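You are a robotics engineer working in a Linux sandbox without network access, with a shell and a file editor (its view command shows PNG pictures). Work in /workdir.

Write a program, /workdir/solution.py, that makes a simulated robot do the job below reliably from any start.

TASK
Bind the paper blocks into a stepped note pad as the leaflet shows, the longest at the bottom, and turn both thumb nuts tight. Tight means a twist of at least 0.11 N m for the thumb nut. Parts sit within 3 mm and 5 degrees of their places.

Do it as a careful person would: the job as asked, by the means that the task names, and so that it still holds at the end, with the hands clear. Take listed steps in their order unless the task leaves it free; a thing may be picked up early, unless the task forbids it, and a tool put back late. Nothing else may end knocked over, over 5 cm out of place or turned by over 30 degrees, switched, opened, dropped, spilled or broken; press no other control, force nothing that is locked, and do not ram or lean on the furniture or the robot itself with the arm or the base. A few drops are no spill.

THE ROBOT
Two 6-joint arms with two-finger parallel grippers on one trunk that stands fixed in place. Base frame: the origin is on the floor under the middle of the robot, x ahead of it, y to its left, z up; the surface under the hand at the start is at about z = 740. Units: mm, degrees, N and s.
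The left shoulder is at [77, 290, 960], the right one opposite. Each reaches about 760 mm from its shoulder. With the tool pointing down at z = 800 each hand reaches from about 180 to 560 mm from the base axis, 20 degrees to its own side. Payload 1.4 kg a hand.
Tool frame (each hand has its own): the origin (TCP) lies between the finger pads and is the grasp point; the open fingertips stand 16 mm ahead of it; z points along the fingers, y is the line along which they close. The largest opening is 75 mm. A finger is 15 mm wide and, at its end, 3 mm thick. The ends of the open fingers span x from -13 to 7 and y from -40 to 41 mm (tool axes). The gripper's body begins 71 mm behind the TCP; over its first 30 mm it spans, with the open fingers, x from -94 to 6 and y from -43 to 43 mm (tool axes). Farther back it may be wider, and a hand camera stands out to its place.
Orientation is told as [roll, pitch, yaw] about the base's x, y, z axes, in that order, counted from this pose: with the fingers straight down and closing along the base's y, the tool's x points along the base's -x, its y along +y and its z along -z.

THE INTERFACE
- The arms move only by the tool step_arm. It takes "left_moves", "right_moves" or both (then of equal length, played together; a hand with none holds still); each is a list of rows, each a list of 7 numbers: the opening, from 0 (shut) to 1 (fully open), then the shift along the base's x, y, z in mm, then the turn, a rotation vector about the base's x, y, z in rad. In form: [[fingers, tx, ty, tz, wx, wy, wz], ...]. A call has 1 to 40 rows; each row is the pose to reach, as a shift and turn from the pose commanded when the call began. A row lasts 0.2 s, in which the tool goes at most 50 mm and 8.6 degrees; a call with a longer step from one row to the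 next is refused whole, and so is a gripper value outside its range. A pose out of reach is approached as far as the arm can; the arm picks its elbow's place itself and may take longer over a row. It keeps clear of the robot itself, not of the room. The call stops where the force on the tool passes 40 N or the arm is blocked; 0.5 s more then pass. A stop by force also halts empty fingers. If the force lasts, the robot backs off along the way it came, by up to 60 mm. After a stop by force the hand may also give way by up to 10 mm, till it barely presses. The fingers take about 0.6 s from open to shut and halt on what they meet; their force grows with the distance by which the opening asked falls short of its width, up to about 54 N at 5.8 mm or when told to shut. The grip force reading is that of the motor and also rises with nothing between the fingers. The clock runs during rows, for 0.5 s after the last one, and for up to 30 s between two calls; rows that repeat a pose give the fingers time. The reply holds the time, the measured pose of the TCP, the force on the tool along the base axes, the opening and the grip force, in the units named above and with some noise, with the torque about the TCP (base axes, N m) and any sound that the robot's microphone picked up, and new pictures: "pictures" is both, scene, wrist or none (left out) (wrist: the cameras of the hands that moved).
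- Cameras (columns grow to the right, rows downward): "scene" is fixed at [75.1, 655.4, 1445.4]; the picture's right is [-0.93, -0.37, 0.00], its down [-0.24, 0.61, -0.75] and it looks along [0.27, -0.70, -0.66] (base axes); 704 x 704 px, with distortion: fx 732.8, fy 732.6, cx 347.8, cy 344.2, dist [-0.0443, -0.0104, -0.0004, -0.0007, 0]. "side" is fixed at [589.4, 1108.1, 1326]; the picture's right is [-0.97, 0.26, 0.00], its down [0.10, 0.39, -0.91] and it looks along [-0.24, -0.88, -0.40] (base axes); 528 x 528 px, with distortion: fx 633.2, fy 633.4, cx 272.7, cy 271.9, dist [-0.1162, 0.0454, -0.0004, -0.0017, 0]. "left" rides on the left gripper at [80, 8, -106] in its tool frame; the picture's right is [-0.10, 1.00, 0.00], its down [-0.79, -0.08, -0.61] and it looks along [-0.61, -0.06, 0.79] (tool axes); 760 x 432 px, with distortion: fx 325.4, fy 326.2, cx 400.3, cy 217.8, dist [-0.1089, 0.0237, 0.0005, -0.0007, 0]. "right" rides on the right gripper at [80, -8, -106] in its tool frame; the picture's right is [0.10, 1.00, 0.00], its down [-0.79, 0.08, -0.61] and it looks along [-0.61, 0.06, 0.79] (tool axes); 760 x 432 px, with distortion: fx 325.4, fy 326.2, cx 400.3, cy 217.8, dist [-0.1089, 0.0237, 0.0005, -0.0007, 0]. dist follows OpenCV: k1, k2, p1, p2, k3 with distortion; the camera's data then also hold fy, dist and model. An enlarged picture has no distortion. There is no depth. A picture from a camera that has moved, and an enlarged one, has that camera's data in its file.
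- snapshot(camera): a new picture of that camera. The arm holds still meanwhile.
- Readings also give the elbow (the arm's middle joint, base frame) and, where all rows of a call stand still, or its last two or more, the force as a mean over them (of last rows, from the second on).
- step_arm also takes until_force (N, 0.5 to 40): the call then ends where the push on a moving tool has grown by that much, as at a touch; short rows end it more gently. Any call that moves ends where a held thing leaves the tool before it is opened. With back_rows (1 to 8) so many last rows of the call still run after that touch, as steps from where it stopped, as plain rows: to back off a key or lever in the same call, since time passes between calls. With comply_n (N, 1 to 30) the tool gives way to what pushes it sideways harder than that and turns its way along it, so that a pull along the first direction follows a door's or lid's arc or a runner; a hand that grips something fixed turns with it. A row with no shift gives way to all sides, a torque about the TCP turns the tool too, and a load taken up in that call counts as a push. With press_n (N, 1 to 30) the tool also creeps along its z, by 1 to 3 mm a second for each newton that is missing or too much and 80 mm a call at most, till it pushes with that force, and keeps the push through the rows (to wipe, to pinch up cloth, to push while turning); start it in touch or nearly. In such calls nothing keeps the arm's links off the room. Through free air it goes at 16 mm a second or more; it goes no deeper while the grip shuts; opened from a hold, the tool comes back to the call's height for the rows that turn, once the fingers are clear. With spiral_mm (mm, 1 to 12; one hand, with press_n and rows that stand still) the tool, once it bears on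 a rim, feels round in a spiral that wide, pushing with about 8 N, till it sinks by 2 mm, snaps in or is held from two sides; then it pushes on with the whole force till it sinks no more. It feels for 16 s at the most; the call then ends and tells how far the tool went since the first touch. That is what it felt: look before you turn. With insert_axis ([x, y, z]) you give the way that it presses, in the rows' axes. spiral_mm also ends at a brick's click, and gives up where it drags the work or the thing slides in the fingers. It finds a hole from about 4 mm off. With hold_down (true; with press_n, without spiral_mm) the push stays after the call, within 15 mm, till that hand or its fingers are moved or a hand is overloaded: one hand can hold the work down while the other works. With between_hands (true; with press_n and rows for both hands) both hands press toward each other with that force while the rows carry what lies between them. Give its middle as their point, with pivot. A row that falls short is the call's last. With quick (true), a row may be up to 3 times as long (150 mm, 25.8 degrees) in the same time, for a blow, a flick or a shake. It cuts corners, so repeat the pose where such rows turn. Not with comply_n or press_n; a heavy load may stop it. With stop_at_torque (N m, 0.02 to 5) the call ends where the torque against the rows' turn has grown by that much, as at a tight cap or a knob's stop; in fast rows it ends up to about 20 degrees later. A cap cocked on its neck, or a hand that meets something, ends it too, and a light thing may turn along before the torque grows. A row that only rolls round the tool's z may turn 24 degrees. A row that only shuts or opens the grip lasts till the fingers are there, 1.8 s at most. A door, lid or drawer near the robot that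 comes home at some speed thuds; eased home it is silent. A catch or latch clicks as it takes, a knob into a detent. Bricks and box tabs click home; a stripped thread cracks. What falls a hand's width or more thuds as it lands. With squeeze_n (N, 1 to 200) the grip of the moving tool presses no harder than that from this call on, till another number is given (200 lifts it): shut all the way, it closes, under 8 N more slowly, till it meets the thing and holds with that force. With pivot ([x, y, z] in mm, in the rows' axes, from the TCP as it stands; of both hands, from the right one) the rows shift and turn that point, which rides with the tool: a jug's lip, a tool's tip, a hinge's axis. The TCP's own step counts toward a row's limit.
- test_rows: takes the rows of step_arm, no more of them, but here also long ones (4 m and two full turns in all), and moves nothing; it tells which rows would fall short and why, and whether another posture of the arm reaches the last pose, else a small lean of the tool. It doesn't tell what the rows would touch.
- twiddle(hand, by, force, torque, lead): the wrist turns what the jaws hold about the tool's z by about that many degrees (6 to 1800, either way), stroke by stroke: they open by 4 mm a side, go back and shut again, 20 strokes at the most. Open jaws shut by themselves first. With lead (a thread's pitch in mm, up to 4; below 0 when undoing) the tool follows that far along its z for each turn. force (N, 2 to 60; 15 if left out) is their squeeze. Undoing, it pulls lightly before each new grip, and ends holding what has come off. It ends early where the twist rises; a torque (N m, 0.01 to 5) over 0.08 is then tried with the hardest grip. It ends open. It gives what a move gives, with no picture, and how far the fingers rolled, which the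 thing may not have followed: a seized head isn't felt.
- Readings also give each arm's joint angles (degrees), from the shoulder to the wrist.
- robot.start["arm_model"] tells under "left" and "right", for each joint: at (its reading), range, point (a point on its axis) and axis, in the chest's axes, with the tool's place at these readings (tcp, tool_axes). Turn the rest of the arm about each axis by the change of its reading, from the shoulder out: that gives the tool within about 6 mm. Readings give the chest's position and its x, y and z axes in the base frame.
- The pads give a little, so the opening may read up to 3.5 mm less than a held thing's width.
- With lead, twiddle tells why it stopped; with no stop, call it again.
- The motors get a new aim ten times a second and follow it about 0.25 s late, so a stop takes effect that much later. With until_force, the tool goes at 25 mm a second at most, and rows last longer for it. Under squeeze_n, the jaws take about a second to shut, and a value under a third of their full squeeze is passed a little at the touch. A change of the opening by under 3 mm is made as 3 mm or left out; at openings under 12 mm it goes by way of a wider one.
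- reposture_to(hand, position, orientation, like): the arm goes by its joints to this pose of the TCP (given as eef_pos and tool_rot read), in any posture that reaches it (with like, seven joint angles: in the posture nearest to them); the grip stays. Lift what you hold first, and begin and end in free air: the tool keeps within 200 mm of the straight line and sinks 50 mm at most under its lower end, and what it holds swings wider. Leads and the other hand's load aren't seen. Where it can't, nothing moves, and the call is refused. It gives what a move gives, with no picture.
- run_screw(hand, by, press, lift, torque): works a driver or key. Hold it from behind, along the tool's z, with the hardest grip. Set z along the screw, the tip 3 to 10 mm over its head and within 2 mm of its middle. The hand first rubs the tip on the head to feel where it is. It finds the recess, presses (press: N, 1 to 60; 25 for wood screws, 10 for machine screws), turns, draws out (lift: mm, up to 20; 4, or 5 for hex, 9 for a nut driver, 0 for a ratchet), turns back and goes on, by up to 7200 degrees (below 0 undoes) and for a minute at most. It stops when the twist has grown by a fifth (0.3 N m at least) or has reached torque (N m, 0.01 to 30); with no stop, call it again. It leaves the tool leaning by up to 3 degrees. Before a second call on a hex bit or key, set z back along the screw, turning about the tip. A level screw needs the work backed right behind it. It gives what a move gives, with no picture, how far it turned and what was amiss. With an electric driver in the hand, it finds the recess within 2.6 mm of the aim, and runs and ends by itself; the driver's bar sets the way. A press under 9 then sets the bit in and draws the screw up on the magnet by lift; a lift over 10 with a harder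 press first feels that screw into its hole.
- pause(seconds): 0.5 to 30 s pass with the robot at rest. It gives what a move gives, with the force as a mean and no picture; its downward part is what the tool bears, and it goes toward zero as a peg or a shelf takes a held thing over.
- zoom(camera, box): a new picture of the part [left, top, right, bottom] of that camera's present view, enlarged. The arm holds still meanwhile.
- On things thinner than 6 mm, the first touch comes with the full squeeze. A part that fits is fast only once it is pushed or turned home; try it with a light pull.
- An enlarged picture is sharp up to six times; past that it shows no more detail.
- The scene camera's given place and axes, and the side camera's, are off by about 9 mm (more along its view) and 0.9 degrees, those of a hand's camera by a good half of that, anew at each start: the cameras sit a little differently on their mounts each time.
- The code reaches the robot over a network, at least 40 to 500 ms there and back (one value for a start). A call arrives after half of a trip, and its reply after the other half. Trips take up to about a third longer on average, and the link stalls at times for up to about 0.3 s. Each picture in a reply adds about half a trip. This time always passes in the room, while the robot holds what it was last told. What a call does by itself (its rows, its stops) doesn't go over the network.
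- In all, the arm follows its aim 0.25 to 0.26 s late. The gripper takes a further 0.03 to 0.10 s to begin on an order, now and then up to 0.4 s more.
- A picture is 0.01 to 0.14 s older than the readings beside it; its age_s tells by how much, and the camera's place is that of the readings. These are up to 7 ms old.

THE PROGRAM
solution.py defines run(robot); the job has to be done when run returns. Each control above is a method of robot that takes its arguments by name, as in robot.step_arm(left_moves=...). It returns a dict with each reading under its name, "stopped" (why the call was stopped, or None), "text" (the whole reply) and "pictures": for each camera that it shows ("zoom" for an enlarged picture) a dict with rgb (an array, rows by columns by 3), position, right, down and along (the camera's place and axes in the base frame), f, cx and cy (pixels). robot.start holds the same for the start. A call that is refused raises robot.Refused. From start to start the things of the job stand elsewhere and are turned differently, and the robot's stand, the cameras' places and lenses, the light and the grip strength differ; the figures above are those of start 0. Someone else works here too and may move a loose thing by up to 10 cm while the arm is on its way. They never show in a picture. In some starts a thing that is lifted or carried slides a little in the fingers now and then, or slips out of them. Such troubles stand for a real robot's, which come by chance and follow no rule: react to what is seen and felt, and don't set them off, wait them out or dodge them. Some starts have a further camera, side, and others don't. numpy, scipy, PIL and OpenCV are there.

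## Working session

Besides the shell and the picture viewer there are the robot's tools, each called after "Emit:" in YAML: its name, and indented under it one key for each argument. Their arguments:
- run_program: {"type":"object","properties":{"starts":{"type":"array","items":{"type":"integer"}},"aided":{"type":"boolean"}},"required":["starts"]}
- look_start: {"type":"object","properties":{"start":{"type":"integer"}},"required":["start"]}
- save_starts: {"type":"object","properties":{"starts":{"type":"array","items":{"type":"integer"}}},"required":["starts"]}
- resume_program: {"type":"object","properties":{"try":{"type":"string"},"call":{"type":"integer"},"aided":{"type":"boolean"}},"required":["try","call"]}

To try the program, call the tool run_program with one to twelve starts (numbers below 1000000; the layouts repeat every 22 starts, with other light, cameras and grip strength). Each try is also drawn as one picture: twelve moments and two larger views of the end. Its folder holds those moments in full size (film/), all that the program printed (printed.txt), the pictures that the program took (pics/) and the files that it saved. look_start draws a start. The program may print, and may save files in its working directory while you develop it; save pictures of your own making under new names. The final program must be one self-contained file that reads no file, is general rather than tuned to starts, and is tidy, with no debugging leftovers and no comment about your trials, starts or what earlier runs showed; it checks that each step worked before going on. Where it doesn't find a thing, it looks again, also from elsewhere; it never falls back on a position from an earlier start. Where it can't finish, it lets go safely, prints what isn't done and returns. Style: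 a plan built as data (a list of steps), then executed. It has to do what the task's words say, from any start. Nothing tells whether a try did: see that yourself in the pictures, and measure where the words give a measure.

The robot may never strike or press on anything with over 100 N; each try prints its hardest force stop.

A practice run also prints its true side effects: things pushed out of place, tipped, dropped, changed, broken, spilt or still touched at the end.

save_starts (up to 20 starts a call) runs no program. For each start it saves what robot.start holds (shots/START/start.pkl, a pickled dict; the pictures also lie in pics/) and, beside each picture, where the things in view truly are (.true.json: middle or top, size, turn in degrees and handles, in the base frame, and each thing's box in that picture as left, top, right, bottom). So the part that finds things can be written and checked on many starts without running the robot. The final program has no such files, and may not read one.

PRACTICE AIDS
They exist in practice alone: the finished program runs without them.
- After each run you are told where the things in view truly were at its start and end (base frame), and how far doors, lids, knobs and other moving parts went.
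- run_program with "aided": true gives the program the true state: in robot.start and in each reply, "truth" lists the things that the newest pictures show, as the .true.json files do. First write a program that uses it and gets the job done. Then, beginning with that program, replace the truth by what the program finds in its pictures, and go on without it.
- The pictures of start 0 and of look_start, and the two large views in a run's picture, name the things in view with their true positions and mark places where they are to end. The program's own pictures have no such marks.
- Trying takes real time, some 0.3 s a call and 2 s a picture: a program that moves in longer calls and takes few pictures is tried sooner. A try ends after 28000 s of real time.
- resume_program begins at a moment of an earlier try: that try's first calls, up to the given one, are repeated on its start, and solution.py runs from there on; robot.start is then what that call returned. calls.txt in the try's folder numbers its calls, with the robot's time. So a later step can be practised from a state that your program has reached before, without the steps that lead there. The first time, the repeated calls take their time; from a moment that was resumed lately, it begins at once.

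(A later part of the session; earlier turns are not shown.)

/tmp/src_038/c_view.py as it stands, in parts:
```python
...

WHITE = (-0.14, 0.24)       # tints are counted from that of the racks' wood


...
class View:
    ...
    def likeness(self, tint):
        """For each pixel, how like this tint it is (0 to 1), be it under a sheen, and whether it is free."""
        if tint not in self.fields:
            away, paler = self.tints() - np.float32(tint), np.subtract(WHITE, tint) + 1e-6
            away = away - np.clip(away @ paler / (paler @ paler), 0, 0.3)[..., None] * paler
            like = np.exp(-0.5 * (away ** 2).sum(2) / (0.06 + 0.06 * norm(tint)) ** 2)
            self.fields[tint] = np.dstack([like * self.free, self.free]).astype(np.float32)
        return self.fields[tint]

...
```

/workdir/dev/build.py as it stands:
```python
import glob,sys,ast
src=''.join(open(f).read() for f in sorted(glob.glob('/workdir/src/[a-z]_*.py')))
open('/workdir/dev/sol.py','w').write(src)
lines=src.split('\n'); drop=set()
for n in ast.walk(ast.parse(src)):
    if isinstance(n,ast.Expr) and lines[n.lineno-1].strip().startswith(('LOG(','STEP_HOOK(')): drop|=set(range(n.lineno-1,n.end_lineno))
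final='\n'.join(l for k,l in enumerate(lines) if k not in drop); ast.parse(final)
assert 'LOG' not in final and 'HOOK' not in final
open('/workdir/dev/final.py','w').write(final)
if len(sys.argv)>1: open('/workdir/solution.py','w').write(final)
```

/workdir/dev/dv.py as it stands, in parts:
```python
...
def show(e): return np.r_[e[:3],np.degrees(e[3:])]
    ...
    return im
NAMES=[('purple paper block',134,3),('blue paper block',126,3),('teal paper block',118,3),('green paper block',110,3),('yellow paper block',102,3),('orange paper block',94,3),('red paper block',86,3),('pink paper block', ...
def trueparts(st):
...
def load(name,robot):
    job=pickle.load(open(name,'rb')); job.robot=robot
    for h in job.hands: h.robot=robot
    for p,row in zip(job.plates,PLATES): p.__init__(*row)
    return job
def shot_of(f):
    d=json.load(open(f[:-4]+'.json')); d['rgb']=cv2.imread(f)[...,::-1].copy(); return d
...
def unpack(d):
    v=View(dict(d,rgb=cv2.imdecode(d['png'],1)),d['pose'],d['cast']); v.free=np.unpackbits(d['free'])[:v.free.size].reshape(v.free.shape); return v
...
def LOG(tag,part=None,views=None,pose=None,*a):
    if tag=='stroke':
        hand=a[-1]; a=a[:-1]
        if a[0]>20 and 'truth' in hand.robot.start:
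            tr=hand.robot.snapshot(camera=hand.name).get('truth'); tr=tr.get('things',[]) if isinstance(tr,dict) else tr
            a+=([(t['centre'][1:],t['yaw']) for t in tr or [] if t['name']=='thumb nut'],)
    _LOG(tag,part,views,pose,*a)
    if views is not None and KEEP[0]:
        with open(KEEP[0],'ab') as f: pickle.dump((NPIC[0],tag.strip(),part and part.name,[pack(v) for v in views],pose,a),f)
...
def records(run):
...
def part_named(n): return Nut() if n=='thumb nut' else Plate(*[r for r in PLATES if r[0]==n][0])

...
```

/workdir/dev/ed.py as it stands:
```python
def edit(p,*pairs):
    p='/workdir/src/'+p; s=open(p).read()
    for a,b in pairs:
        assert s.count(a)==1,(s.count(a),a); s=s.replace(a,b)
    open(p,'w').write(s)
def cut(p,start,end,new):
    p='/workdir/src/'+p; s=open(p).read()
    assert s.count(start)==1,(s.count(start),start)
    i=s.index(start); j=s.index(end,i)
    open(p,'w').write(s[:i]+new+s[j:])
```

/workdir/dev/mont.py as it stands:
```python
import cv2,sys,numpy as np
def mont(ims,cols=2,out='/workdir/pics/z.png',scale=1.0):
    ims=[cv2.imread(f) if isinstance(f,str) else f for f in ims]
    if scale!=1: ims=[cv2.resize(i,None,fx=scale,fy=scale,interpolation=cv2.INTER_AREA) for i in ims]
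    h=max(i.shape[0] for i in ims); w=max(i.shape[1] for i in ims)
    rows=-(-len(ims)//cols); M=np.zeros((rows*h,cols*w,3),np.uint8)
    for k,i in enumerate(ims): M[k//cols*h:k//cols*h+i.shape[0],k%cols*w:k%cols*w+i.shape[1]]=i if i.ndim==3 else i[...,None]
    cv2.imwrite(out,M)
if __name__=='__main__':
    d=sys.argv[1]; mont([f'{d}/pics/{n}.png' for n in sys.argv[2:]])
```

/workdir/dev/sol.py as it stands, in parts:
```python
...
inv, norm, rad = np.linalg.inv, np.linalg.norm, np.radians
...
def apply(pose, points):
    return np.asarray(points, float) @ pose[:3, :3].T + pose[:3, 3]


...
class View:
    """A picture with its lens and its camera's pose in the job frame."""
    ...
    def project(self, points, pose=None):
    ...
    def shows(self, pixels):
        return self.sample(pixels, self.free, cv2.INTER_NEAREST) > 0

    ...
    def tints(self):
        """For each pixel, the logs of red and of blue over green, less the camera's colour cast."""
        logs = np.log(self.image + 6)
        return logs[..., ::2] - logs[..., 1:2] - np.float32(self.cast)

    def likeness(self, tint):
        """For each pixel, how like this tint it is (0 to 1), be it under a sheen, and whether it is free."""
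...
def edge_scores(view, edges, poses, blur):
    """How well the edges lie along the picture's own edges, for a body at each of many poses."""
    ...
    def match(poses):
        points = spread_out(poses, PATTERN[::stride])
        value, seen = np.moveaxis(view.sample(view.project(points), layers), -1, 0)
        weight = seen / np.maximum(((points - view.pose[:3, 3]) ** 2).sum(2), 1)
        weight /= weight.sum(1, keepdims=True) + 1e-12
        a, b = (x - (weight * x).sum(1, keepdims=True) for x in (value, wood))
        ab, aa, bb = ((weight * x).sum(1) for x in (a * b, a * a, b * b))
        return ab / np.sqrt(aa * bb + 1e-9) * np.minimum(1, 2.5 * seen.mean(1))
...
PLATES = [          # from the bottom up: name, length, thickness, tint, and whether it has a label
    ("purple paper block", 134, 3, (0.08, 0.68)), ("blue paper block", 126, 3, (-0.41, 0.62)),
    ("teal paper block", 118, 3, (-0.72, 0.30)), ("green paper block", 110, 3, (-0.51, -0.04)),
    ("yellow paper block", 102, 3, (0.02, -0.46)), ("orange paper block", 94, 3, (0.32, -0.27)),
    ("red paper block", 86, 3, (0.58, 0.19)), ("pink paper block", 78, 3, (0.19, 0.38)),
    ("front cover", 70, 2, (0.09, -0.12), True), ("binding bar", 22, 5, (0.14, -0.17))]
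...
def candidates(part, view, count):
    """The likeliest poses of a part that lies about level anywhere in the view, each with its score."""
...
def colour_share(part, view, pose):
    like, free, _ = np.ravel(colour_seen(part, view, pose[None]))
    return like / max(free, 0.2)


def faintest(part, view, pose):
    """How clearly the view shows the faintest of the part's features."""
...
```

```bash
cd /workdir/runs/045_start167; grep -n "==" log.txt; awk '/== 9/,0' log.txt | head -30; ls pics | sort -n | awk -F_ '$1>=296' | head -20; sed -n 295,312p calls.txt | cut -c1-200
```

```text
1:== 0 find the jig  call 0 t 0  
9:== 1 find the parts  call 16 t 27  
100:== 2 put the purple paper block on the posts  call 56 t 134  
116:== 3 put the blue paper block on the posts  call 88 t 182  
142:== 4 put the teal paper block on the posts  call 136 t 244  
158:== 5 put the green paper block on the posts  call 167 t 289  
174:== 6 put the yellow paper block on the posts  call 199 t 330  
190:== 7 put the orange paper block on the posts  call 233 t 371  
206:== 8 put the red paper block on the posts  call 265 t 411  
222:== 9 put the pink paper block on the posts  call 297 t 453  
== 9 put the pink paper block on the posts  call 297 t 453  
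  creep   [-0.  -0.   0.1  0.  -0.   0. ]
  creep   [ 0.1  0.2 -0.3 -0.   0.   0.1]
  creep   [-0.2  0.1 -0.3  0.   0.1  0.1]
   sides   [77 91 52 70 72]
   sides   [53 69 76 91  0]
   sides   [77 91 52 70 72]
identify #69 pink p True share 0.83 col 0.94 marks 0.52 [ 57.6 269.3  14. ] -0.78 0.17
  creep   [-0.1  0.1 -0.2 -0.  -0.   0. ]
  creep   [-0.1 -0.1 -0.3  0.   0.1  0.1]
  creep   [ 0.   0.1 -0.   0.  -0.   0. ]
   sides   [75 91 52 70 71]
   sides   [53 69 74 91  0]
   sides   [75 91 52 70 71]
identify #70 pink p True share 0.84 col 0.94 marks 0.52 [ 57.5 269.1  14. ] -0.78 0.17
  creep   [ 0.2  0.  -0.2 -0.   0.  -0. ]
  creep   [-0.1 -0.  -0.1  0.   0.   0. ]
  creep   [-0.   0.1 -0.3 -0.   0.1  0.1]
   sides   [76 91 52 70 73]
   sides   [52 70 75 91  0]
   sides   [76 91 52 70 73]
identify #71 pink p True share 0.83 col 0.94 marks 0.52 [ 57.5 269.2  14.1] -0.77 0.16
  creep   [ 0.1  0.1 -0.1  0.  -0.  -0. ]
  creep   [ 0.2  0.  -0.4 -0.   0.   0. ]
  creep   [-0.1  0.  -0.4 -0.   0.   0. ]
   sides   [76 91 52 70 72]
   sides   [52 70 75 91  0]
   sides   [76 91 52 70 72]
identify #72 pink p True share 0.83 col 0.94 marks 0.52 [ 57.7 269.2  14. ] -0.78 0.18
  creep   [ 0.  -0.3 -0.2 -0.  -0.   0.1]
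296_zoom.json
296_zoom.png
301_right.json
301_right.png
302_zoom.json
302_zoom.png
305_right.json
305_right.png
306_zoom.json
306_zoom.png
313_right.json
313_right.png
318_right.json
318_right.png
319_zoom.json
319_zoom.png
323_right.json
323_right.png
324_zoom.json
324_zoom.png
295 403.9 s pause
296 404.0 s snapshot
297 404.2 s zoom
298 410.2 s step_arm
299 414.1 s step_arm
300 415.1 s pause
301 415.2 s snapshot
302 417.9 s step_arm
303 418.9 s pause
304 420.0 s pause
305 420.1 s snapshot
306 423.1 s step_arm
307 424.2 s pause
308 424.2 s snapshot
309 425.1 s zoom
310 431.6 s step_arm
311 432.7 s pause
312 433.8 s pause
```

```bash
cd /workdir/runs/045_start167; ls pics | sort -n | awk -F_ '$1>=296' | grep png | head -12; python3 - <<'E'
import sys; sys.path.insert(0,'/workdir/dev')
import os; os.chdir('/workdir/dev')
from mont import mont
import cv2
d='/workdir/runs/045_start167/pics/'
import glob
fs=sorted([f for f in glob.glob(d+'*.png') if int(os.path.basename(f).split('_')[0])>=299],key=lambda f:int(os.path.basename(f).split('_')[0]))[:6]
print(fs)
mont([cv2.imread(f) for f in fs],cols=2,out='/workdir/views/a.jpg')
E
```

```text
296_zoom.png
301_right.png
302_zoom.png
305_right.png
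306_zoom.png
313_right.png
318_right.png
319_zoom.png
323_right.png
324_zoom.png
329_right.png
330_zoom.png
['/workdir/runs/045_start167/pics/301_right.png', '/workdir/runs/045_start167/pics/302_zoom.png', '/workdir/runs/045_start167/pics/305_right.png', '/workdir/runs/045_start167/pics/306_zoom.png', '/workdir/runs/045_start167/pics/313_right.png', '/workdir/runs/045_start167/pics/318_right.png']
```

View /workdir/views/a.jpg

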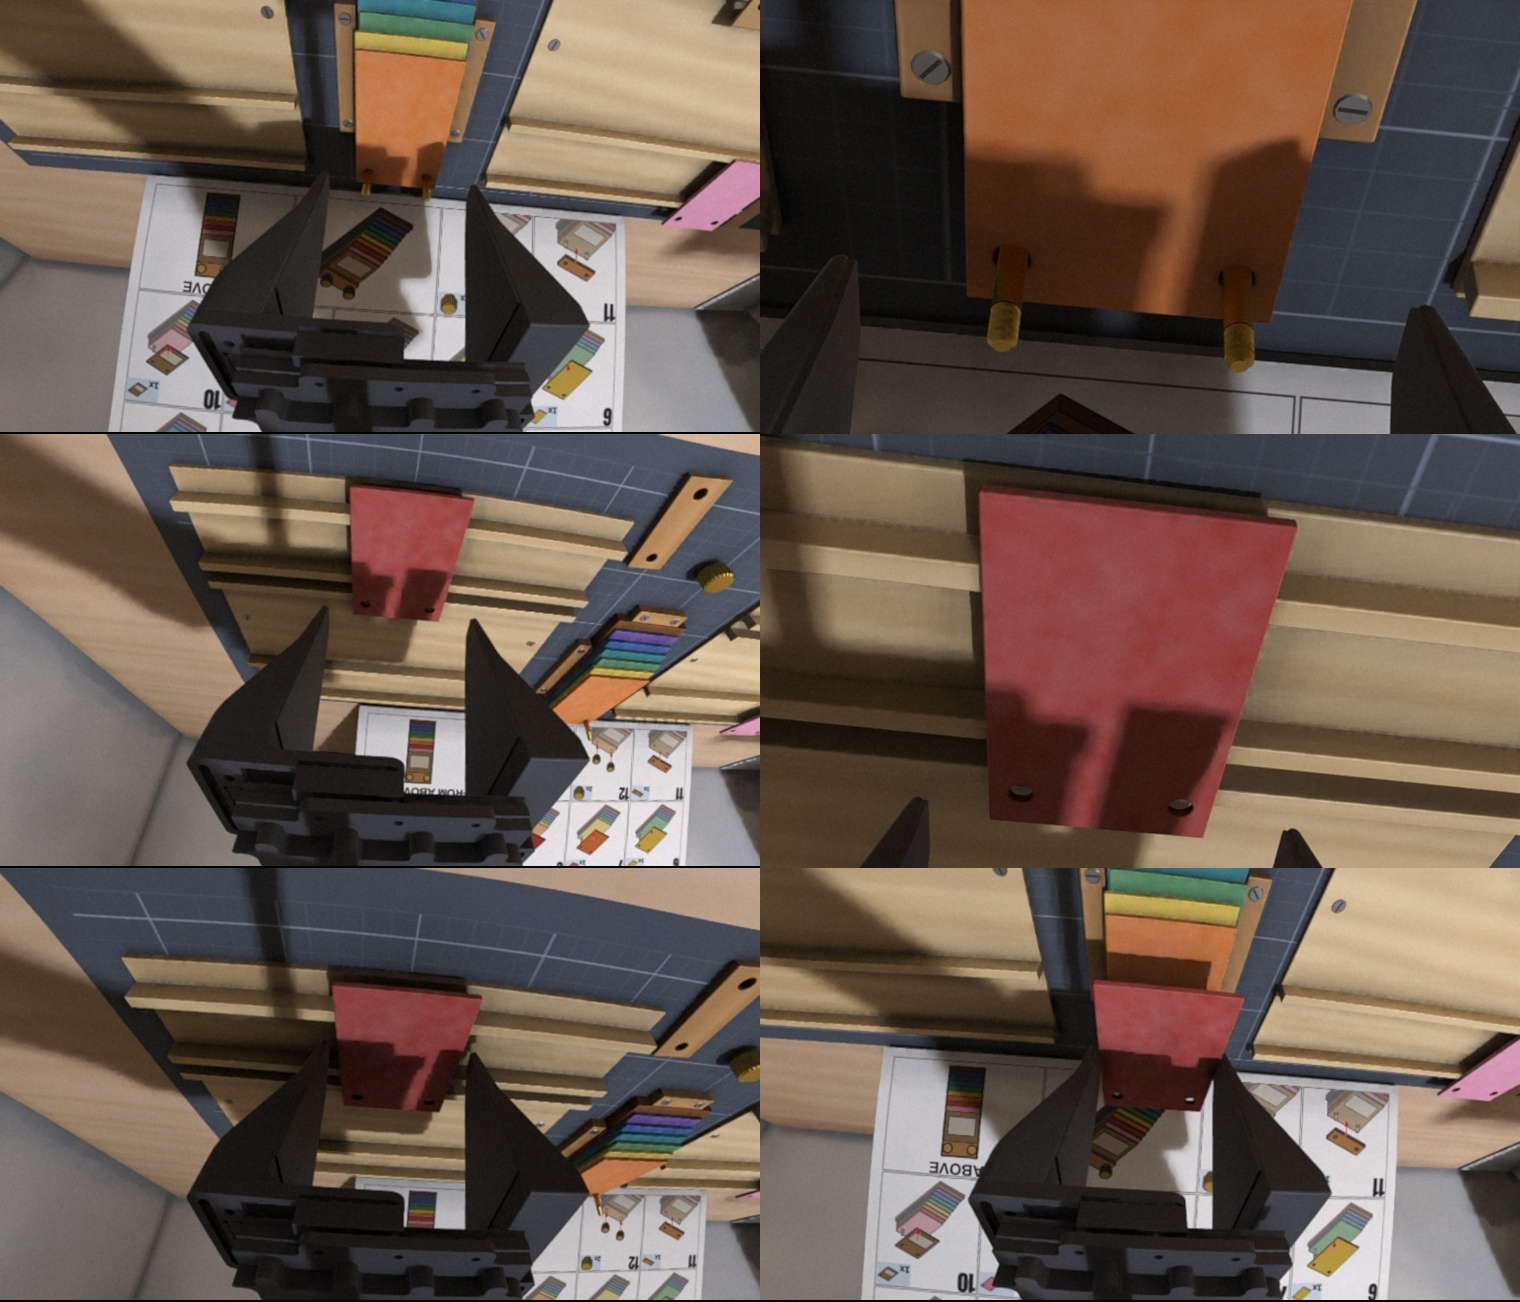

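```bash
cd /workdir/runs/045_start167; python3 - <<'E'
import sys; sys.path.insert(0,'/workdir/dev')
import os; os.chdir('/workdir/dev')
from mont import mont
import cv2
d='/workdir/runs/045_start167/pics/'
import glob
fs=sorted([f for f in glob.glob(d+'*.png') if int(os.path.basename(f).split('_')[0])>=299],key=lambda f:int(os.path.basename(f).split('_')[0]))[-4:]
print(fs)
mont([cv2.imread(f) for f in fs],cols=2,out='/workdir/views/a.jpg')
E
```

```text
['/workdir/runs/045_start167/pics/648_left.png', '/workdir/runs/045_start167/pics/652_left.png', '/workdir/runs/045_start167/pics/655_left.png', '/workdir/runs/045_start167/pics/656_zoom.png']
```

View /workdir/views/a.jpg

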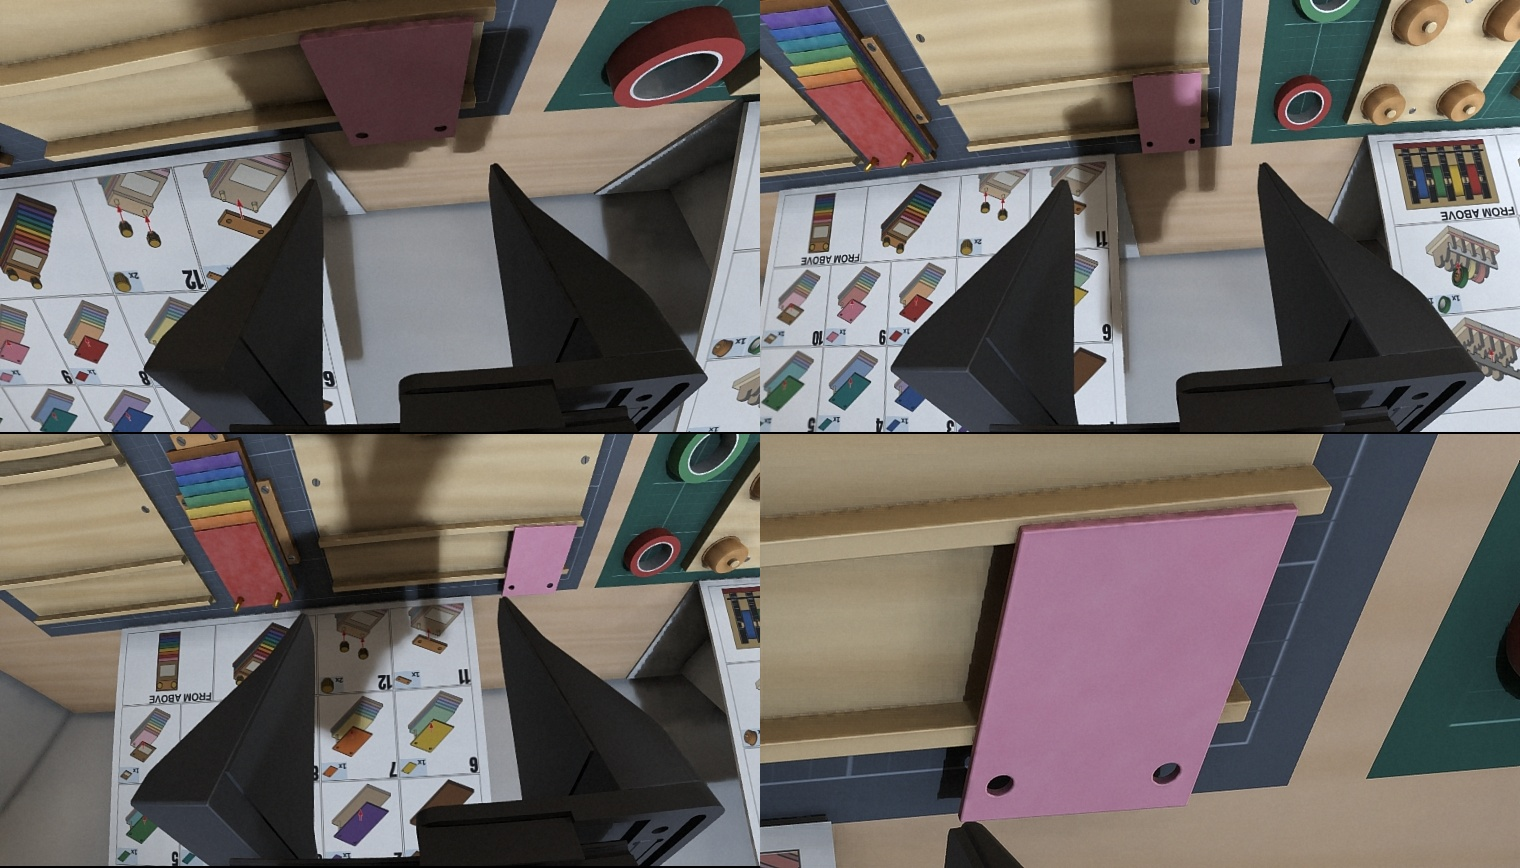

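```bash
cd /workdir/dev; python3 - <<'E'
from dv import *
class R: pass
job=load('../runs/045_start167/job09.pkl',R()); h=job.hands[0]
print(h.cast)
for f,(x,y) in (('648_left',(390,80)),('652_left',(405,110)),('655_left',(540,125)),('648_left',(270,100)),('648_left',(100,100))):
    s=shot_of('../runs/045_start167/pics/'+f+'.png'); v=View(s,np.eye(4),h.cast)
    print(f,v.image[y-5:y+5,x-5:x+5].mean((0,1)),v.tints()[y-5:y+5,x-5:x+5].mean((0,1)),v.likeness(PLATES[7][3])[y-5:y+5,x-5:x+5,0].mean())
# colour stats of all known checks
import re,collections
st=collections.defaultdict(list)
for f in glob.glob('../runs/04[345]*/log.txt'):
    for l in open(f):
        w=l.split()
        if l.startswith('  down'): st['down',w[2]].append(float(w[-1]))
        if l.startswith('seated'):
            m=re.match(r'seated #\d+ (.{6}) (\S+) (\S+)',l); st['seat',m[1].split()[0]].append(float(m[3]))
for k,v in sorted(st.items()): print(k,len(v),np.sort(v)[:6],np.median(v))
E
```

```text
[ 0.1 -0.2]
648_left [74.89 47.74 50.55] [0.31 0.25] 0.11548647
652_left [89.6  56.49 60.02] [0.33 0.26] 0.0930576
655_left [178.57 130.11 161.04] [0.21 0.41] 0.92166036
648_left [47.57 38.41 26.18] [ 0.09 -0.12] 1.0566011e-06
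648_left [179.43 164.83 134.96] [-0.01  0.01] 0.00030813107
('down', 'bindin') 50 [0.   0.07 0.27 0.31 0.4  0.47] 0.825
('down', 'blue') 53 [0.76 0.77 0.77 0.77 0.78 0.79] 0.85
('down', 'front') 38 [0.49 0.49 0.52 0.52 0.55 0.57] 0.7
('down', 'green') 43 [0.39 0.47 0.47 0.49 0.49 0.56] 0.72
('down', 'orange') 37 [0.52 0.54 0.66 0.66 0.7  0.7 ] 0.81
('down', 'pink') 40 [0.33 0.34 0.34 0.35 0.41 0.41] 0.61
('down', 'purple') 50 [0.65 0.71 0.73 0.74 0.78 0.8 ] 0.885
('down', 'red') 49 [0.56 0.58 0.6  0.62 0.62 0.62] 0.7
('down', 'teal') 40 [0.72 0.76 0.76 0.77 0.77 0.77] 0.85
('down', 'thumb') 69 [0.03 0.27 0.28 0.32 0.33 0.34] 0.56
('down', 'yellow') 53 [0.67 0.7  0.7  0.79 0.81 0.82] 0.9
('seat', 'bindin') 31 [0.33 0.44 0.45 0.5  0.62 0.7 ] 0.78
('seat', 'blue') 37 [0.   0.   0.   0.14 0.78 0.79] 0.84
('seat', 'front') 31 [0.   0.   0.01 0.03 0.3  0.4 ] 0.63
('seat', 'green') 34 [0.   0.   0.29 0.41 0.43 0.44] 0.645
('seat', 'orange') 34 [0.   0.   0.1  0.53 0.54 0.55] 0.745
('seat', 'pink') 33 [0.   0.03 0.03 0.05 0.26 0.29] 0.46
('seat', 'purple') 39 [0.   0.   0.55 0.65 0.71 0.75] 0.85
('seat', 'red') 36 [0.   0.   0.   0.3  0.3  0.54] 0.76
('seat', 'teal') 35 [0.   0.   0.02 0.71 0.74 0.75] 0.81
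('seat', 'yellow') 37 [0.   0.   0.   0.   0.   0.71] 0.85
```

```bash
cd /workdir/dev; python3 - <<'E'
from ed import *
edit('c_view.py',("WHITE = (-0.14, 0.24)       # tints are counted from that of the racks' wood",
"WHITE = (-0.14, 0.24)       # tints are counted from that of the racks' wood\nSHADE = (0.10, -0.13)       # what a shadow adds to a tint"),
('''be it under a sheen, and whether it is free."""
        if tint not in self.fields:
            away, paler = self.tints() - np.float32(tint), np.subtract(WHITE, tint) + 1e-6
            away = away - np.clip(away @ paler / (paler @ paler), 0, 0.3)[..., None] * paler
            like = np.exp(-0.5 * (away ** 2).sum(2) / (0.06 + 0.06 * norm(tint)) ** 2)
''','''be it under a sheen or in shade, and whether it is free."""
        if tint not in self.fields:
            away, sheen = self.tints() - np.float32(tint), 0.3 * np.subtract(WHITE, tint) + 1e-6
            miss = np.minimum(*(norm(away - np.clip(away @ way / (way @ way), 0, 1)[..., None] * way, axis=2)
                                for way in (sheen, np.array(SHADE))))
            like = np.exp(-0.5 * (miss / (0.06 + 0.06 * norm(tint))) ** 2)
'''))
E
python3 build.py; cat > t6.py <<'E'
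from dv import *
import collections
res=collections.defaultdict(list)
for run in sys.argv[1:]:
  for name,n,tag,pn,views,pose,a in records(run):
    if tag=='identify' and a[0] and views[0]['pose'][2,3]>220 and (n%2==0 or pn in('front cover','binding bar','thumb nut','pink paper block')):
        part=part_named(pn); out=[]
        for shade in ((1e-6,1e-6),(0.10,-0.13)):
            sol.SHADE=shade; v=unpack(views[0]); c=candidates(part,v,4)
            d=[norm((g-pose)[:2,3])<14 for s,g in c]
            k=d.index(True) if any(d) else 9
            other=max([s for (s,g),x in zip(c,d) if not x],default=0)
            out+=[k,c[k][0] if k<9 else 0,other,colour_share(part,v,pose)]
        res[pn].append(out)
for pn,r in res.items():
    r=np.array(r); print(pn[:8],len(r),'rank',(r[:,0]>0).sum(),(r[:,4]>0).sum(),'miss',(r[:,0]>4).sum(),(r[:,4]>4).sum(),'score min',r[:,1].min().round(2),r[:,5].min().round(2),'other',r[:,2].mean().round(2),r[:,6].mean().round(2),'col',r[:,3].min().round(2),r[:,7].min().round(2))
E
timeout 560 python3 t6.py 044
```

```text
teal pap 4 rank 0 0 miss 0 0 score min 2.75 2.75 other 1.71 1.78 col 0.94 0.94
binding  15 rank 0 1 miss 0 0 score min 1.92 2.0 other 1.94 1.98 col 0.37 0.37
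thumb nu 24 rank 11 11 miss 0 0 score min 1.76 1.83 other 2.2 2.2 col 0.66 0.74
yellow p 7 rank 0 0 miss 0 0 score min 1.86 2.01 other 1.74 1.74 col 0.71 0.88
purple p 10 rank 1 1 miss 1 1 score min 0.0 0.0 other 1.85 1.86 col 0.66 0.66
pink pap 13 rank 0 0 miss 0 0 score min 2.5 2.49 other 1.7 1.7 col 0.67 0.67
orange p 7 rank 0 0 miss 0 0 score min 2.23 2.49 other 1.68 1.69 col 0.6 0.83
front co 12 rank 3 2 miss 0 0 score min 1.54 1.68 other 1.55 1.65 col 0.44 0.96
blue pap 9 rank 0 0 miss 0 0 score min 2.24 2.23 other 1.88 1.87 col 0.89 0.89
green pa 7 rank 0 0 miss 0 0 score min 2.08 2.02 other 1.65 1.65 col 0.82 0.9
red pape 5 rank 0 0 miss 0 0 score min 1.64 1.67 other 1.76 1.76 col 0.85 0.92
```

```bash
cd /workdir/dev; cat > t7.py <<'E'
from dv import *
rows=[]
for run in ('043','044','045'):
  for name,n,tag,pn,views,pose,a in records(run):
    if tag=='seated':
        part=part_named(pn); vs=[unpack(v) for v in views]; sol.LOG=lambda *a:None
        m=part.marks[:24] if not part.two_way else part.marks
        shown=vs[1].shows(vs[1].project(apply(pose,m[:,:3])))
        hs=edge_scores(vs[1],m[shown],pose[None],1.5)[0] if shown.any() else -1
        rows.append((a[0],name,n,pn[:6],colour_share(part,vs[0],pose),faintest(part,vs[1],pose),hs,shown.mean(),show(a[2])))
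rows.sort(key=lambda r:r[0])
for r in rows:
    if 0.45<r[0]<0.76: print('%.2f %s %d %s col %.2f faint %.2f holes %.2f %.1f'%r[:8],r[8].round(1))
good=[r for r in rows if r[0]>=0.76]; print(len(good),np.sort([r[5] for r in good])[:8],np.sort([r[6] for r in good])[:8],np.sort([r[4] for r in good])[:8],np.abs([r[8] for r in good]).max(0))
E
timeout 500 python3 t7.py
```

```text
0.46 045_start159 95 front  col 0.06 faint 0.19 holes 0.32 1.0 [-4.2  1.4  2.4 -0.5  0.9 -0.6]
0.54 045_start162 69 pink p col 0.06 faint -0.04 holes -0.04 1.0 [ 0.3 -0.6  0.4 -0.1  0.3 -0.1]
0.56 045_start158 36 blue p col 0.14 faint 0.06 holes 0.18 1.0 [-3.5  1.3  0.4 -0.   0.1 -0.1]
0.56 045_start163 91 front  col 0.00 faint 0.23 holes 0.47 1.0 [-0.7  0.  -1.4  0.  -0.7 -0.5]
0.57 045_start163 81 pink p col 0.06 faint 0.01 holes 0.01 1.0 [1.7 0.  0.8 0.9 2.5 0.6]
0.58 045_start157 18 purple col 0.00 faint 0.03 holes 0.03 1.0 [-2.6 -0.1  6.2 -0.4  1.1 -0.3]
0.59 045_start162 54 orange col 0.56 faint 0.18 holes 0.31 1.0 [-1.2 -0.1 -2.2  0.1 -0.2  0. ]
0.59 045_start162 81 front  col 0.01 faint 0.27 holes 0.47 1.0 [-0.3  0.3 -1.6  0.1 -1.5 -0. ]
0.59 045_start165 94 bindin col 0.72 faint 0.30 holes 0.30 1.0 [-0.4 -0.3 -0.1  0.1 -0.3  0. ]
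0.60 045_start161 88 pink p col 0.02 faint -0.01 holes -0.01 1.0 [-0.3  0.7  0.4  0.3 -0.3 -0.1]
0.61 043_start130 85 bindin col 0.87 faint 0.32 holes 0.30 1.0 [ 0.4 -0.1 -0.2  0.4 -0.2  0.9]
0.61 045_start159 84 pink p col 0.04 faint 0.05 holes 0.05 1.0 [ 1.1  0.9  0.8 -0.7  0.8 -0.4]
0.63 045_start156 60 teal p col 0.03 faint 0.25 holes 0.25 1.0 [-1.1  1.9 -2.3 -1.2 -1.3 -1.3]
0.63 045_start159 74 red pa col 0.00 faint 0.23 holes 0.23 1.0 [ 0.6  1.7 -0.7 -0.8  2.9 -1.3]
0.65 043_start118 79 bindin col 0.89 faint 0.35 holes 0.32 1.0 [-0.6 -0.2 -0.3 -0.  -0.5 -0.8]
0.65 045_start161 76 red pa col 0.00 faint 0.26 holes 0.26 1.0 [ 0.6 -0.5 -2.3  0.3  0.6 -0. ]
0.65 045_start161 62 yellow col 0.94 faint 0.35 holes 0.35 1.0 [ 0.9 -0.1  1.2 -0.1  0.5 -0.2]
0.66 044_start145 48 yellow col 0.91 faint 0.31 holes 0.31 1.0 [ 1.   0.5  0.4  0.  -0.   0.2]
0.66 045_start159 63 orange col 0.00 faint 0.39 holes 0.39 1.0 [-0.8  0.1 -3.2  0.3 -2.1  0.1]
0.67 043_start118 42 green  col 0.90 faint 0.27 holes 0.27 1.0 [-0.1 -0.3  0.4 -0.  -0.4 -0. ]
0.68 045_start160 46 green  col 0.01 faint -0.05 holes -0.05 1.0 [ 2.1 -0.3  0.3  0.   1.   0.1]
0.68 043_start116 85 bindin col 0.73 faint 0.36 holes 0.35 1.0 [-0.1 -0.2 -0.  -0.4 -0.4 -0.9]
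0.68 043_start120 81 bindin col 0.71 faint 0.32 holes 0.33 1.0 [-0.1 -1.8  1.  -0.   0.  -0.9]
0.68 045_start158 21 purple col 0.00 faint -0.10 holes -0.10 1.0 [ 6.9 -3.  -4.8  0.9  1.4  0.4]
0.68 045_start160 66 orange col 0.12 faint 0.43 holes 0.43 1.0 [-1.2  0.2 -2.1  0.  -0.6 -0.2]
0.69 045_start166 87 bindin col 0.83 faint 0.31 holes 0.34 1.0 [ 0.1  0.2  0.4  0.2 -1.2  0.9]
0.69 045_start167 56 yellow col 0.94 faint 0.39 holes 0.39 1.0 [-0.3 -0.9  0.4  0.1  0.   0.2]
0.70 043_start129 82 bindin col 0.88 faint 0.29 holes 0.30 1.0 [ 0.5 -0.3 -0.3 -0.1 -0.6  0.4]
0.70 043_start115 85 bindin col 0.77 faint 0.36 holes 0.38 1.0 [-0.   0.1 -0.   0.2 -0.1  0.8]
0.71 043_start117 35 blue p col 0.80 faint 0.24 holes 0.24 1.0 [0.4 0.2 1.1 0.2 1.1 0.4]
0.71 044_start135 24 blue p col 0.00 faint 0.43 holes 0.43 1.0 [-1.2  1.4  0.3  0.1 -0.1 -0.4]
0.71 045_start162 122 bindin col 0.77 faint 0.33 holes 0.36 1.0 [ 0.3  0.5  0.2 -0.2  0.1 -1.2]
0.71 043_start118 67 pink p col 0.87 faint 0.44 holes 0.44 1.0 [-0.3  0.2  0.4 -0.  -0.4 -0. ]
0.71 045_start157 28 blue p col 0.00 faint 0.08 holes 0.08 1.0 [-1.2 -0.3  0.3 -0.2  0.1 -0.1]
0.71 045_start161 65 orange col 0.00 faint 0.40 holes 0.40 1.0 [ 0.3 -0.3 -2.2  0.1 -0.9 -0. ]
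0.73 045_start166 81 front  col 0.95 faint 0.32 holes 0.43 1.0 [-0.6 -0.3  0.1 -0.  -0.2 -0.4]
0.73 045_start163 56 orange col 0.83 faint 0.41 holes 0.41 1.0 [ 0.  -0.8  0.2  0.  -0.4  0.2]
0.73 043_start117 47 green  col 0.86 faint 0.34 holes 0.34 1.0 [-0.3  1.3  0.3 -0.1 -0.6 -0.3]
0.73 043_start111 75 front  col 0.94 faint 0.29 holes 0.36 1.0 [ 0.4  0.1 -0.1 -0.1 -0.3 -0.3]
0.73 045_start161 50 yellow col 0.00 faint 0.18 holes 0.18 1.0 [-1.4 -0.1 -0.6  0.1 -0.2 -0.2]
0.73 045_start159 43 green  col 0.01 faint -0.06 holes -0.06 1.0 [ 2.5  0.2 -0.2  0.4  1.1  0.3]
0.73 044_start145 73 front  col 0.96 faint 0.43 holes 0.43 1.0 [-1.1  0.6  0.6 -0.   0.   0.4]
0.74 045_start163 77 red pa col 0.88 faint 0.42 holes 0.42 1.0 [-0.7  0.6 -0.4 -0.1 -0.9 -0. ]
0.74 044_start148 26 purple col 0.91 faint 0.40 holes 0.40 1.0 [-0.1 -0.2  0.1  0.1 -0.1  0.1]
0.74 044_start133 81 bindin col 0.83 faint 0.41 holes 0.41 1.0 [-0.2 -0.5 -0.2  0.3  0.3  0.3]
0.74 043_start122 88 bindin col 0.82 faint 0.38 holes 0.38 1.0 [-0.5 -0.7  0.1  0.4 -2.2 -0.1]
0.74 045_start163 101 front  col 0.94 faint 0.49 holes 0.28 1.0 [ 0.8  0.1  0.  -0.2 -0.  -0.3]
0.74 045_start160 36 teal p col 0.00 faint 0.45 holes 0.45 1.0 [-2.3  0.8 -0.  -0.1  0.2 -0.4]
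0.74 045_start165 43 green  col 0.92 faint 0.39 holes 0.39 1.0 [-0.4 -0.3 -0.  -0.  -0.4 -0.2]
0.74 043_start117 85 bindin col 0.90 faint 0.29 holes 0.32 1.0 [ 1.6  0.2 -0.7  0.2 -0.7 -0.1]
0.74 045_start163 88 pink p col 0.83 faint 0.31 holes 0.44 1.0 [-0.2  0.   0.2  0.  -0.3 -0.5]
0.74 043_start129 38 teal p col 0.89 faint 0.38 holes 0.38 1.0 [-0.4  0.2  0.1  0.1 -0.3  0. ]
0.74 045_start161 47 green  col 0.87 faint 0.30 holes 0.30 1.0 [-0.   0.1  0.3 -0.3 -0.7 -0.2]
0.74 044_start149 53 yellow col 0.89 faint 0.37 holes 0.37 1.0 [-0.7 -0.5  0.4 -0.  -0.3 -0.3]
0.75 043_start131 80 bindin col 0.76 faint 0.37 holes 0.39 1.0 [ 0.6  1.2 -0.1  0.  -0.1  0.1]
0.75 044_start132 67 pink p col 0.82 faint 0.45 holes 0.45 1.0 [-0.6  0.5  0.1 -0.1 -0.4  0. ]
0.75 043_start117 73 pink p col 0.89 faint 0.41 holes 0.41 1.0 [-0.5  0.2  0.2  0.1 -0.3  0. ]
0.75 044_start147 52 yellow col 0.93 faint 0.32 holes 0.32 1.0 [-0.3 -0.6  0.1 -0.1 -0.2 -0.3]
0.75 044_start134 48 green  col 0.87 faint 0.35 holes 0.35 1.0 [-0.3  0.4  0.   0.  -0.5 -0.3]
0.75 044_start149 86 bindin col 0.95 faint 0.31 holes 0.35 1.0 [-0.6 -0.2  0.6 -0.   0.5  0.6]
0.75 044_start134 78 front  col 0.93 faint 0.35 holes 0.31 1.0 [-1.8 -0.   1.1 -0.1  0.2  0. ]
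0.75 044_start150 48 yellow col 0.89 faint 0.29 holes 0.29 1.0 [ 0.5  0.   0.3 -0.1 -0.1  0. ]
0.75 043_start115 77 front  col 0.95 faint 0.32 holes 0.38 1.0 [ 0.3 -0.1 -0.2 -0.  -0.4  0. ]
0.75 045_start160 33 blue p col 0.80 faint 0.40 holes 0.40 1.0 [ 0.3  0.2  0.   0.1 -0.2 -0.2]
0.75 044_start148 86 bindin col 0.78 faint 0.39 holes 0.38 1.0 [ 0.4 -0.7 -0.1 -0.2 -0.1 -0.4]
0.75 045_start163 44 green  col 0.89 faint 0.31 holes 0.31 1.0 [ 0.   0.5  0.3  0.6 -0.6 -0.3]
0.75 043_start130 79 front  col 0.95 faint 0.29 holes 0.37 1.0 [-0.4  0.   0.  -0.1 -0.2 -0.2]
0.75 043_start116 75 front  col 0.94 faint 0.44 holes 0.39 1.0 [-0.3 -0.2 -0.1  0.  -0.3 -0.3]
0.75 045_start165 82 front  col 0.94 faint 0.42 holes 0.34 1.0 [-0.7 -0.4  0.1  0.  -0.2  0.1]
0.75 045_start160 43 teal p col 0.90 faint 0.39 holes 0.39 1.0 [-0.  -0.1 -0.2  0.2 -0.5 -0. ]
0.75 044_start145 79 bindin col 0.96 faint 0.36 holes 0.39 1.0 [-0.3  0.4  0.2  0.1  0.5 -0.6]
0.75 043_start111 24 purple col 0.91 faint 0.41 holes 0.41 1.0 [ 0.   0.6  0.1  0.  -0.2  0. ]
0.75 043_start114 96 bindin col 0.81 faint 0.38 holes 0.38 1.0 [-0.8  0.3  0.1 -0.1  0.2 -0.9]
0.75 044_start146 51 yellow col 0.93 faint 0.34 holes 0.34 1.0 [ 0.8 -0.8  0.1  0.1 -0.1 -0.1]
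0.76 044_start132 43 green  col 0.87 faint 0.01 holes 0.01 1.0 [ 0.5 -0.1 -0.1  0.  -1.2 -0.1]
0.76 043_start116 31 blue p col 0.90 faint 0.33 holes 0.33 1.0 [-0.8 -0.1  0.5  0.  -0.2 -0.2]
0.76 045_start162 41 green  col 0.87 faint 0.38 holes 0.38 1.0 [-0.3 -0.5  0.4 -0.1 -0.7 -0.3]
0.76 045_start163 31 blue p col 0.83 faint 0.42 holes 0.49 1.0 [-1.7 -0.5  1.2 -0.1 -0.  -0.2]
0.76 044_start149 46 green  col 0.91 faint 0.39 holes 0.39 1.0 [-0.  -0.6 -0.1  0.  -0.5  0.1]
257 [0.05 0.17 0.17 0.19 0.22 0.23 0.23 0.23] [0.05 0.17 0.19 0.22 0.23 0.23 0.23 0.23] [0.   0.   0.   0.   0.   0.01 0.63 0.74] [2.83 1.63 2.36 1.35 3.29 1.59]
```

```bash
cd /workdir/dev; cat >> t7.py <<'E'
print('---')
c=[r for r in rows if r[4]>0.2]
for key in (lambda r:r[0],lambda r:r[4],lambda r:r[0]+r[4],lambda r:-abs(r[8][2])):
    for r in sorted(c,key=key)[:7]: print('%.2f %s %d %s col %.2f faint %.2f holes %.2f %.1f'%r[:8],r[8].round(1))
    print()
E
timeout 500 python3 t7.py | awk '/^---/,0'; python3 - <<'E'
from dv import *
for f in sorted(glob.glob('../runs/045*/nogrip*.pkl')): print(f)
E
for s in 156 157 158 159 160 161 163 164; do echo == $s; grep -a "!!\|nogrip\|aside" ../runs/045_start$s/log.txt | tail -7 | cut -c1-150;  grep -a "identify.*True" ../runs/045_start$s/log.txt | tail -1; done
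```

```text
---
0.30 045_start163 107 bindin col 0.51 faint -0.14 holes 0.14 1.0 [ 3.6 -0.  -2.1  0.6 -3.3  0.8]
0.33 043_start111 83 bindin col 0.65 faint -0.01 holes 0.09 1.0 [ 0.4 -0.4 -0.5  1.   1.   1.9]
0.36 045_start165 85 bindin col 0.47 faint -0.09 holes 0.12 1.0 [ 2.  -1.1 -0.4  0.1 -2.  -1.1]
0.36 043_start111 82 bindin col 0.74 faint 0.01 holes 0.06 1.0 [ 0.2 -0.3 -1.4  1.4  3.   2.3]
0.39 045_start163 59 red pa col 0.39 faint -0.09 holes -0.09 1.0 [ 3.1 -0.2 -0.4  0.4 -0.9 -0.1]
0.39 045_start156 30 purple col 0.54 faint -0.02 holes -0.02 1.0 [ 0.1 -1.3 -0.5 -0.  -0.2 -0.1]
0.40 043_start111 81 bindin col 0.34 faint -0.06 holes 0.03 1.0 [-1.   1.   0.4  0.1 -3.   0.6]

0.40 043_start111 81 bindin col 0.34 faint -0.06 holes 0.03 1.0 [-1.   1.   0.4  0.1 -3.   0.6]
0.41 045_start163 69 red pa col 0.37 faint -0.07 holes -0.07 1.0 [ 2.9 -0.2 -0.5  0.1 -1.2 -0.1]
0.39 045_start163 59 red pa col 0.39 faint -0.09 holes -0.09 1.0 [ 3.1 -0.2 -0.4  0.4 -0.9 -0.1]
0.41 045_start162 98 bindin col 0.45 faint -0.08 holes 0.11 1.0 [ 2.2 -0.7 -0.3 -0.  -1.1 -1. ]
0.36 045_start165 85 bindin col 0.47 faint -0.09 holes 0.12 1.0 [ 2.  -1.1 -0.4  0.1 -2.  -1.1]
0.30 045_start163 107 bindin col 0.51 faint -0.14 holes 0.14 1.0 [ 3.6 -0.  -2.1  0.6 -3.3  0.8]
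0.39 045_start156 30 purple col 0.54 faint -0.02 holes -0.02 1.0 [ 0.1 -1.3 -0.5 -0.  -0.2 -0.1]

0.40 043_start111 81 bindin col 0.34 faint -0.06 holes 0.03 1.0 [-1.   1.   0.4  0.1 -3.   0.6]
0.41 045_start163 69 red pa col 0.37 faint -0.07 holes -0.07 1.0 [ 2.9 -0.2 -0.5  0.1 -1.2 -0.1]
0.39 045_start163 59 red pa col 0.39 faint -0.09 holes -0.09 1.0 [ 3.1 -0.2 -0.4  0.4 -0.9 -0.1]
0.30 045_start163 107 bindin col 0.51 faint -0.14 holes 0.14 1.0 [ 3.6 -0.  -2.1  0.6 -3.3  0.8]
0.36 045_start165 85 bindin col 0.47 faint -0.09 holes 0.12 1.0 [ 2.  -1.1 -0.4  0.1 -2.  -1.1]
0.41 045_start162 98 bindin col 0.45 faint -0.08 holes 0.11 1.0 [ 2.2 -0.7 -0.3 -0.  -1.1 -1. ]
0.39 045_start156 30 purple col 0.54 faint -0.02 holes -0.02 1.0 [ 0.1 -1.3 -0.5 -0.  -0.2 -0.1]

0.77 045_start161 85 red pa col 0.76 faint 0.25 holes 0.25 1.0 [-0.6  0.5  2.3 -0.1  0.5 -0. ]
0.59 045_start162 54 orange col 0.56 faint 0.18 holes 0.31 1.0 [-1.2 -0.1 -2.2  0.1 -0.2  0. ]
0.30 045_start163 107 bindin col 0.51 faint -0.14 holes 0.14 1.0 [ 3.6 -0.  -2.1  0.6 -3.3  0.8]
0.78 044_start133 26 purple col 0.89 faint 0.39 holes 0.39 1.0 [-1.5 -0.4  2.1 -0.   0.4  0. ]
0.78 043_start131 37 teal p col 0.87 faint 0.29 holes 0.29 1.0 [-2.   0.   1.9  0.2  0.3  0.3]
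0.79 043_start116 23 purple col 0.90 faint 0.43 holes 0.43 1.0 [-2.4 -0.7  1.6  0.  -0.5 -0. ]
0.79 045_start162 95 front  col 0.94 faint 0.36 holes 0.25 1.0 [ 0.3  0.2  1.6  0.4  0.6 -0.5]

../runs/045_start156/nogrip03.pkl
../runs/045_start156/nogrip04.pkl
../runs/045_start157/nogrip03.pkl
../runs/045_start158/nogrip02.pkl
../runs/045_start158/nogrip03.pkl
../runs/045_start159/nogrip10.pkl
../runs/045_start160/nogrip07.pkl
../runs/045_start161/nogrip06.pkl
../runs/045_start161/nogrip08.pkl
../runs/045_start161/nogrip09.pkl
../runs/045_start162/nogrip12.pkl
../runs/045_start163/nogrip08.pkl
../runs/045_start163/nogrip11.pkl
../runs/045_start164/nogrip10.pkl
../runs/045_start166/nogrip12.pkl
== 156
nogrip  teal p 0 1s
!!   could not put the teal paper block on the posts: there is no way to take the teal paper block
nogrip  teal p 2 0s
nogrip  teal p 2 0s
nogrip  teal p 0 1s
nogrip  teal p 0 1s
!!   could not put the teal paper block on the posts: there is no way to take the teal paper block
identify #71 thumb  True share 0.75 col 0.96 marks 0.63 [-112.8    2.3    0.8] -0.00 0.02
== 157
nogrip  blue p 0 1s
!!   could not put the blue paper block on the posts: there is no way to take the blue paper block
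nogrip  blue p 2 0s
nogrip  blue p 2 0s
nogrip  blue p 0 2s
nogrip  blue p 0 2s
!!   could not put the blue paper block on the posts: there is no way to take the blue paper block
identify #36 bindin True share 0.78 col 0.99 marks 0.71 [-94.  -53.8   0.8] 88.79 0.25
== 158
!!   could not put the blue paper block on the posts: there is no way to take the blue paper block
nogrip  blue p 2 0s
nogrip  blue p 2 1s
!!   could not put the blue paper block on the posts: there is no way to take the blue paper block
nogrip  blue p 2 0s
nogrip  blue p 2 0s
!!   could not put the blue paper block on the posts: there is no way to take the blue paper block
identify #48 blue p True share 0.79 col 0.73 marks 0.46 [  8.8 -40.6  22. ] -2.59 32.50
== 159
nogrip  front  0 0s
!!   could not put the front cover on the posts: there is no way to take the front cover
nogrip  front  2 0s
nogrip  front  2 0s
nogrip  front  0 1s
nogrip  front  0 1s
!!   could not put the front cover on the posts: there is no way to take the front cover
identify #103 front  True share 0.75 col 0.83 marks 0.47 [16.  45.  18.2] -0.42 39.68
== 160
nogrip  orange 0 2s
!!   could not put the orange paper block on the posts: there is no way to take the orange paper block
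nogrip  orange 2 0s
nogrip  orange 2 0s
nogrip  orange 0 1s
nogrip  orange 0 0s
!!   could not put the orange paper block on the posts: there is no way to take the orange paper block
identify #73 thumb  True share 0.76 col 0.99 marks 0.67 [-153.8   31.3    0.8] -0.00 0.01
== 161
nogrip  pink p 0 1s
!!   could not put the pink paper block on the posts: there is no way to take the pink paper block
nogrip  pink p 2 0s
nogrip  pink p 2 0s
nogrip  pink p 0 1s
nogrip  pink p 0 1s
!!   could not put the pink paper block on the posts: there is no way to take the pink paper block
identify #92 pink p True share 0.71 col 0.63 marks 0.62 [37.9 63.9 14.2] -0.15 12.39
== 163
nogrip  bindin 0 0s
!!   could not put the binding bar on the posts: there is no way to take the binding bar
nogrip  bindin 2 0s
nogrip  bindin 2 0s
nogrip  bindin 0 0s
nogrip  bindin 0 0s
!!   could not put the binding bar on the posts: there is no way to take the binding bar
identify #129 bindin True share 0.61 col 0.71 marks 0.50 [-98.1  46.7   2.6] 29.34 4.56
== 164
nogrip  front  0 0s
!!   could not put the front cover on the posts: there is no way to take the front cover
nogrip  front  2 1s
nogrip  front  2 0s
nogrip  front  0 1s
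nogrip  front  0 1s
!!   could not put the front cover on the posts: there is no way to take the front cover
identify #88 front  True share 0.77 col 0.91 marks 0.59 [10.9 42.9 18.8] -0.07 40.87
```

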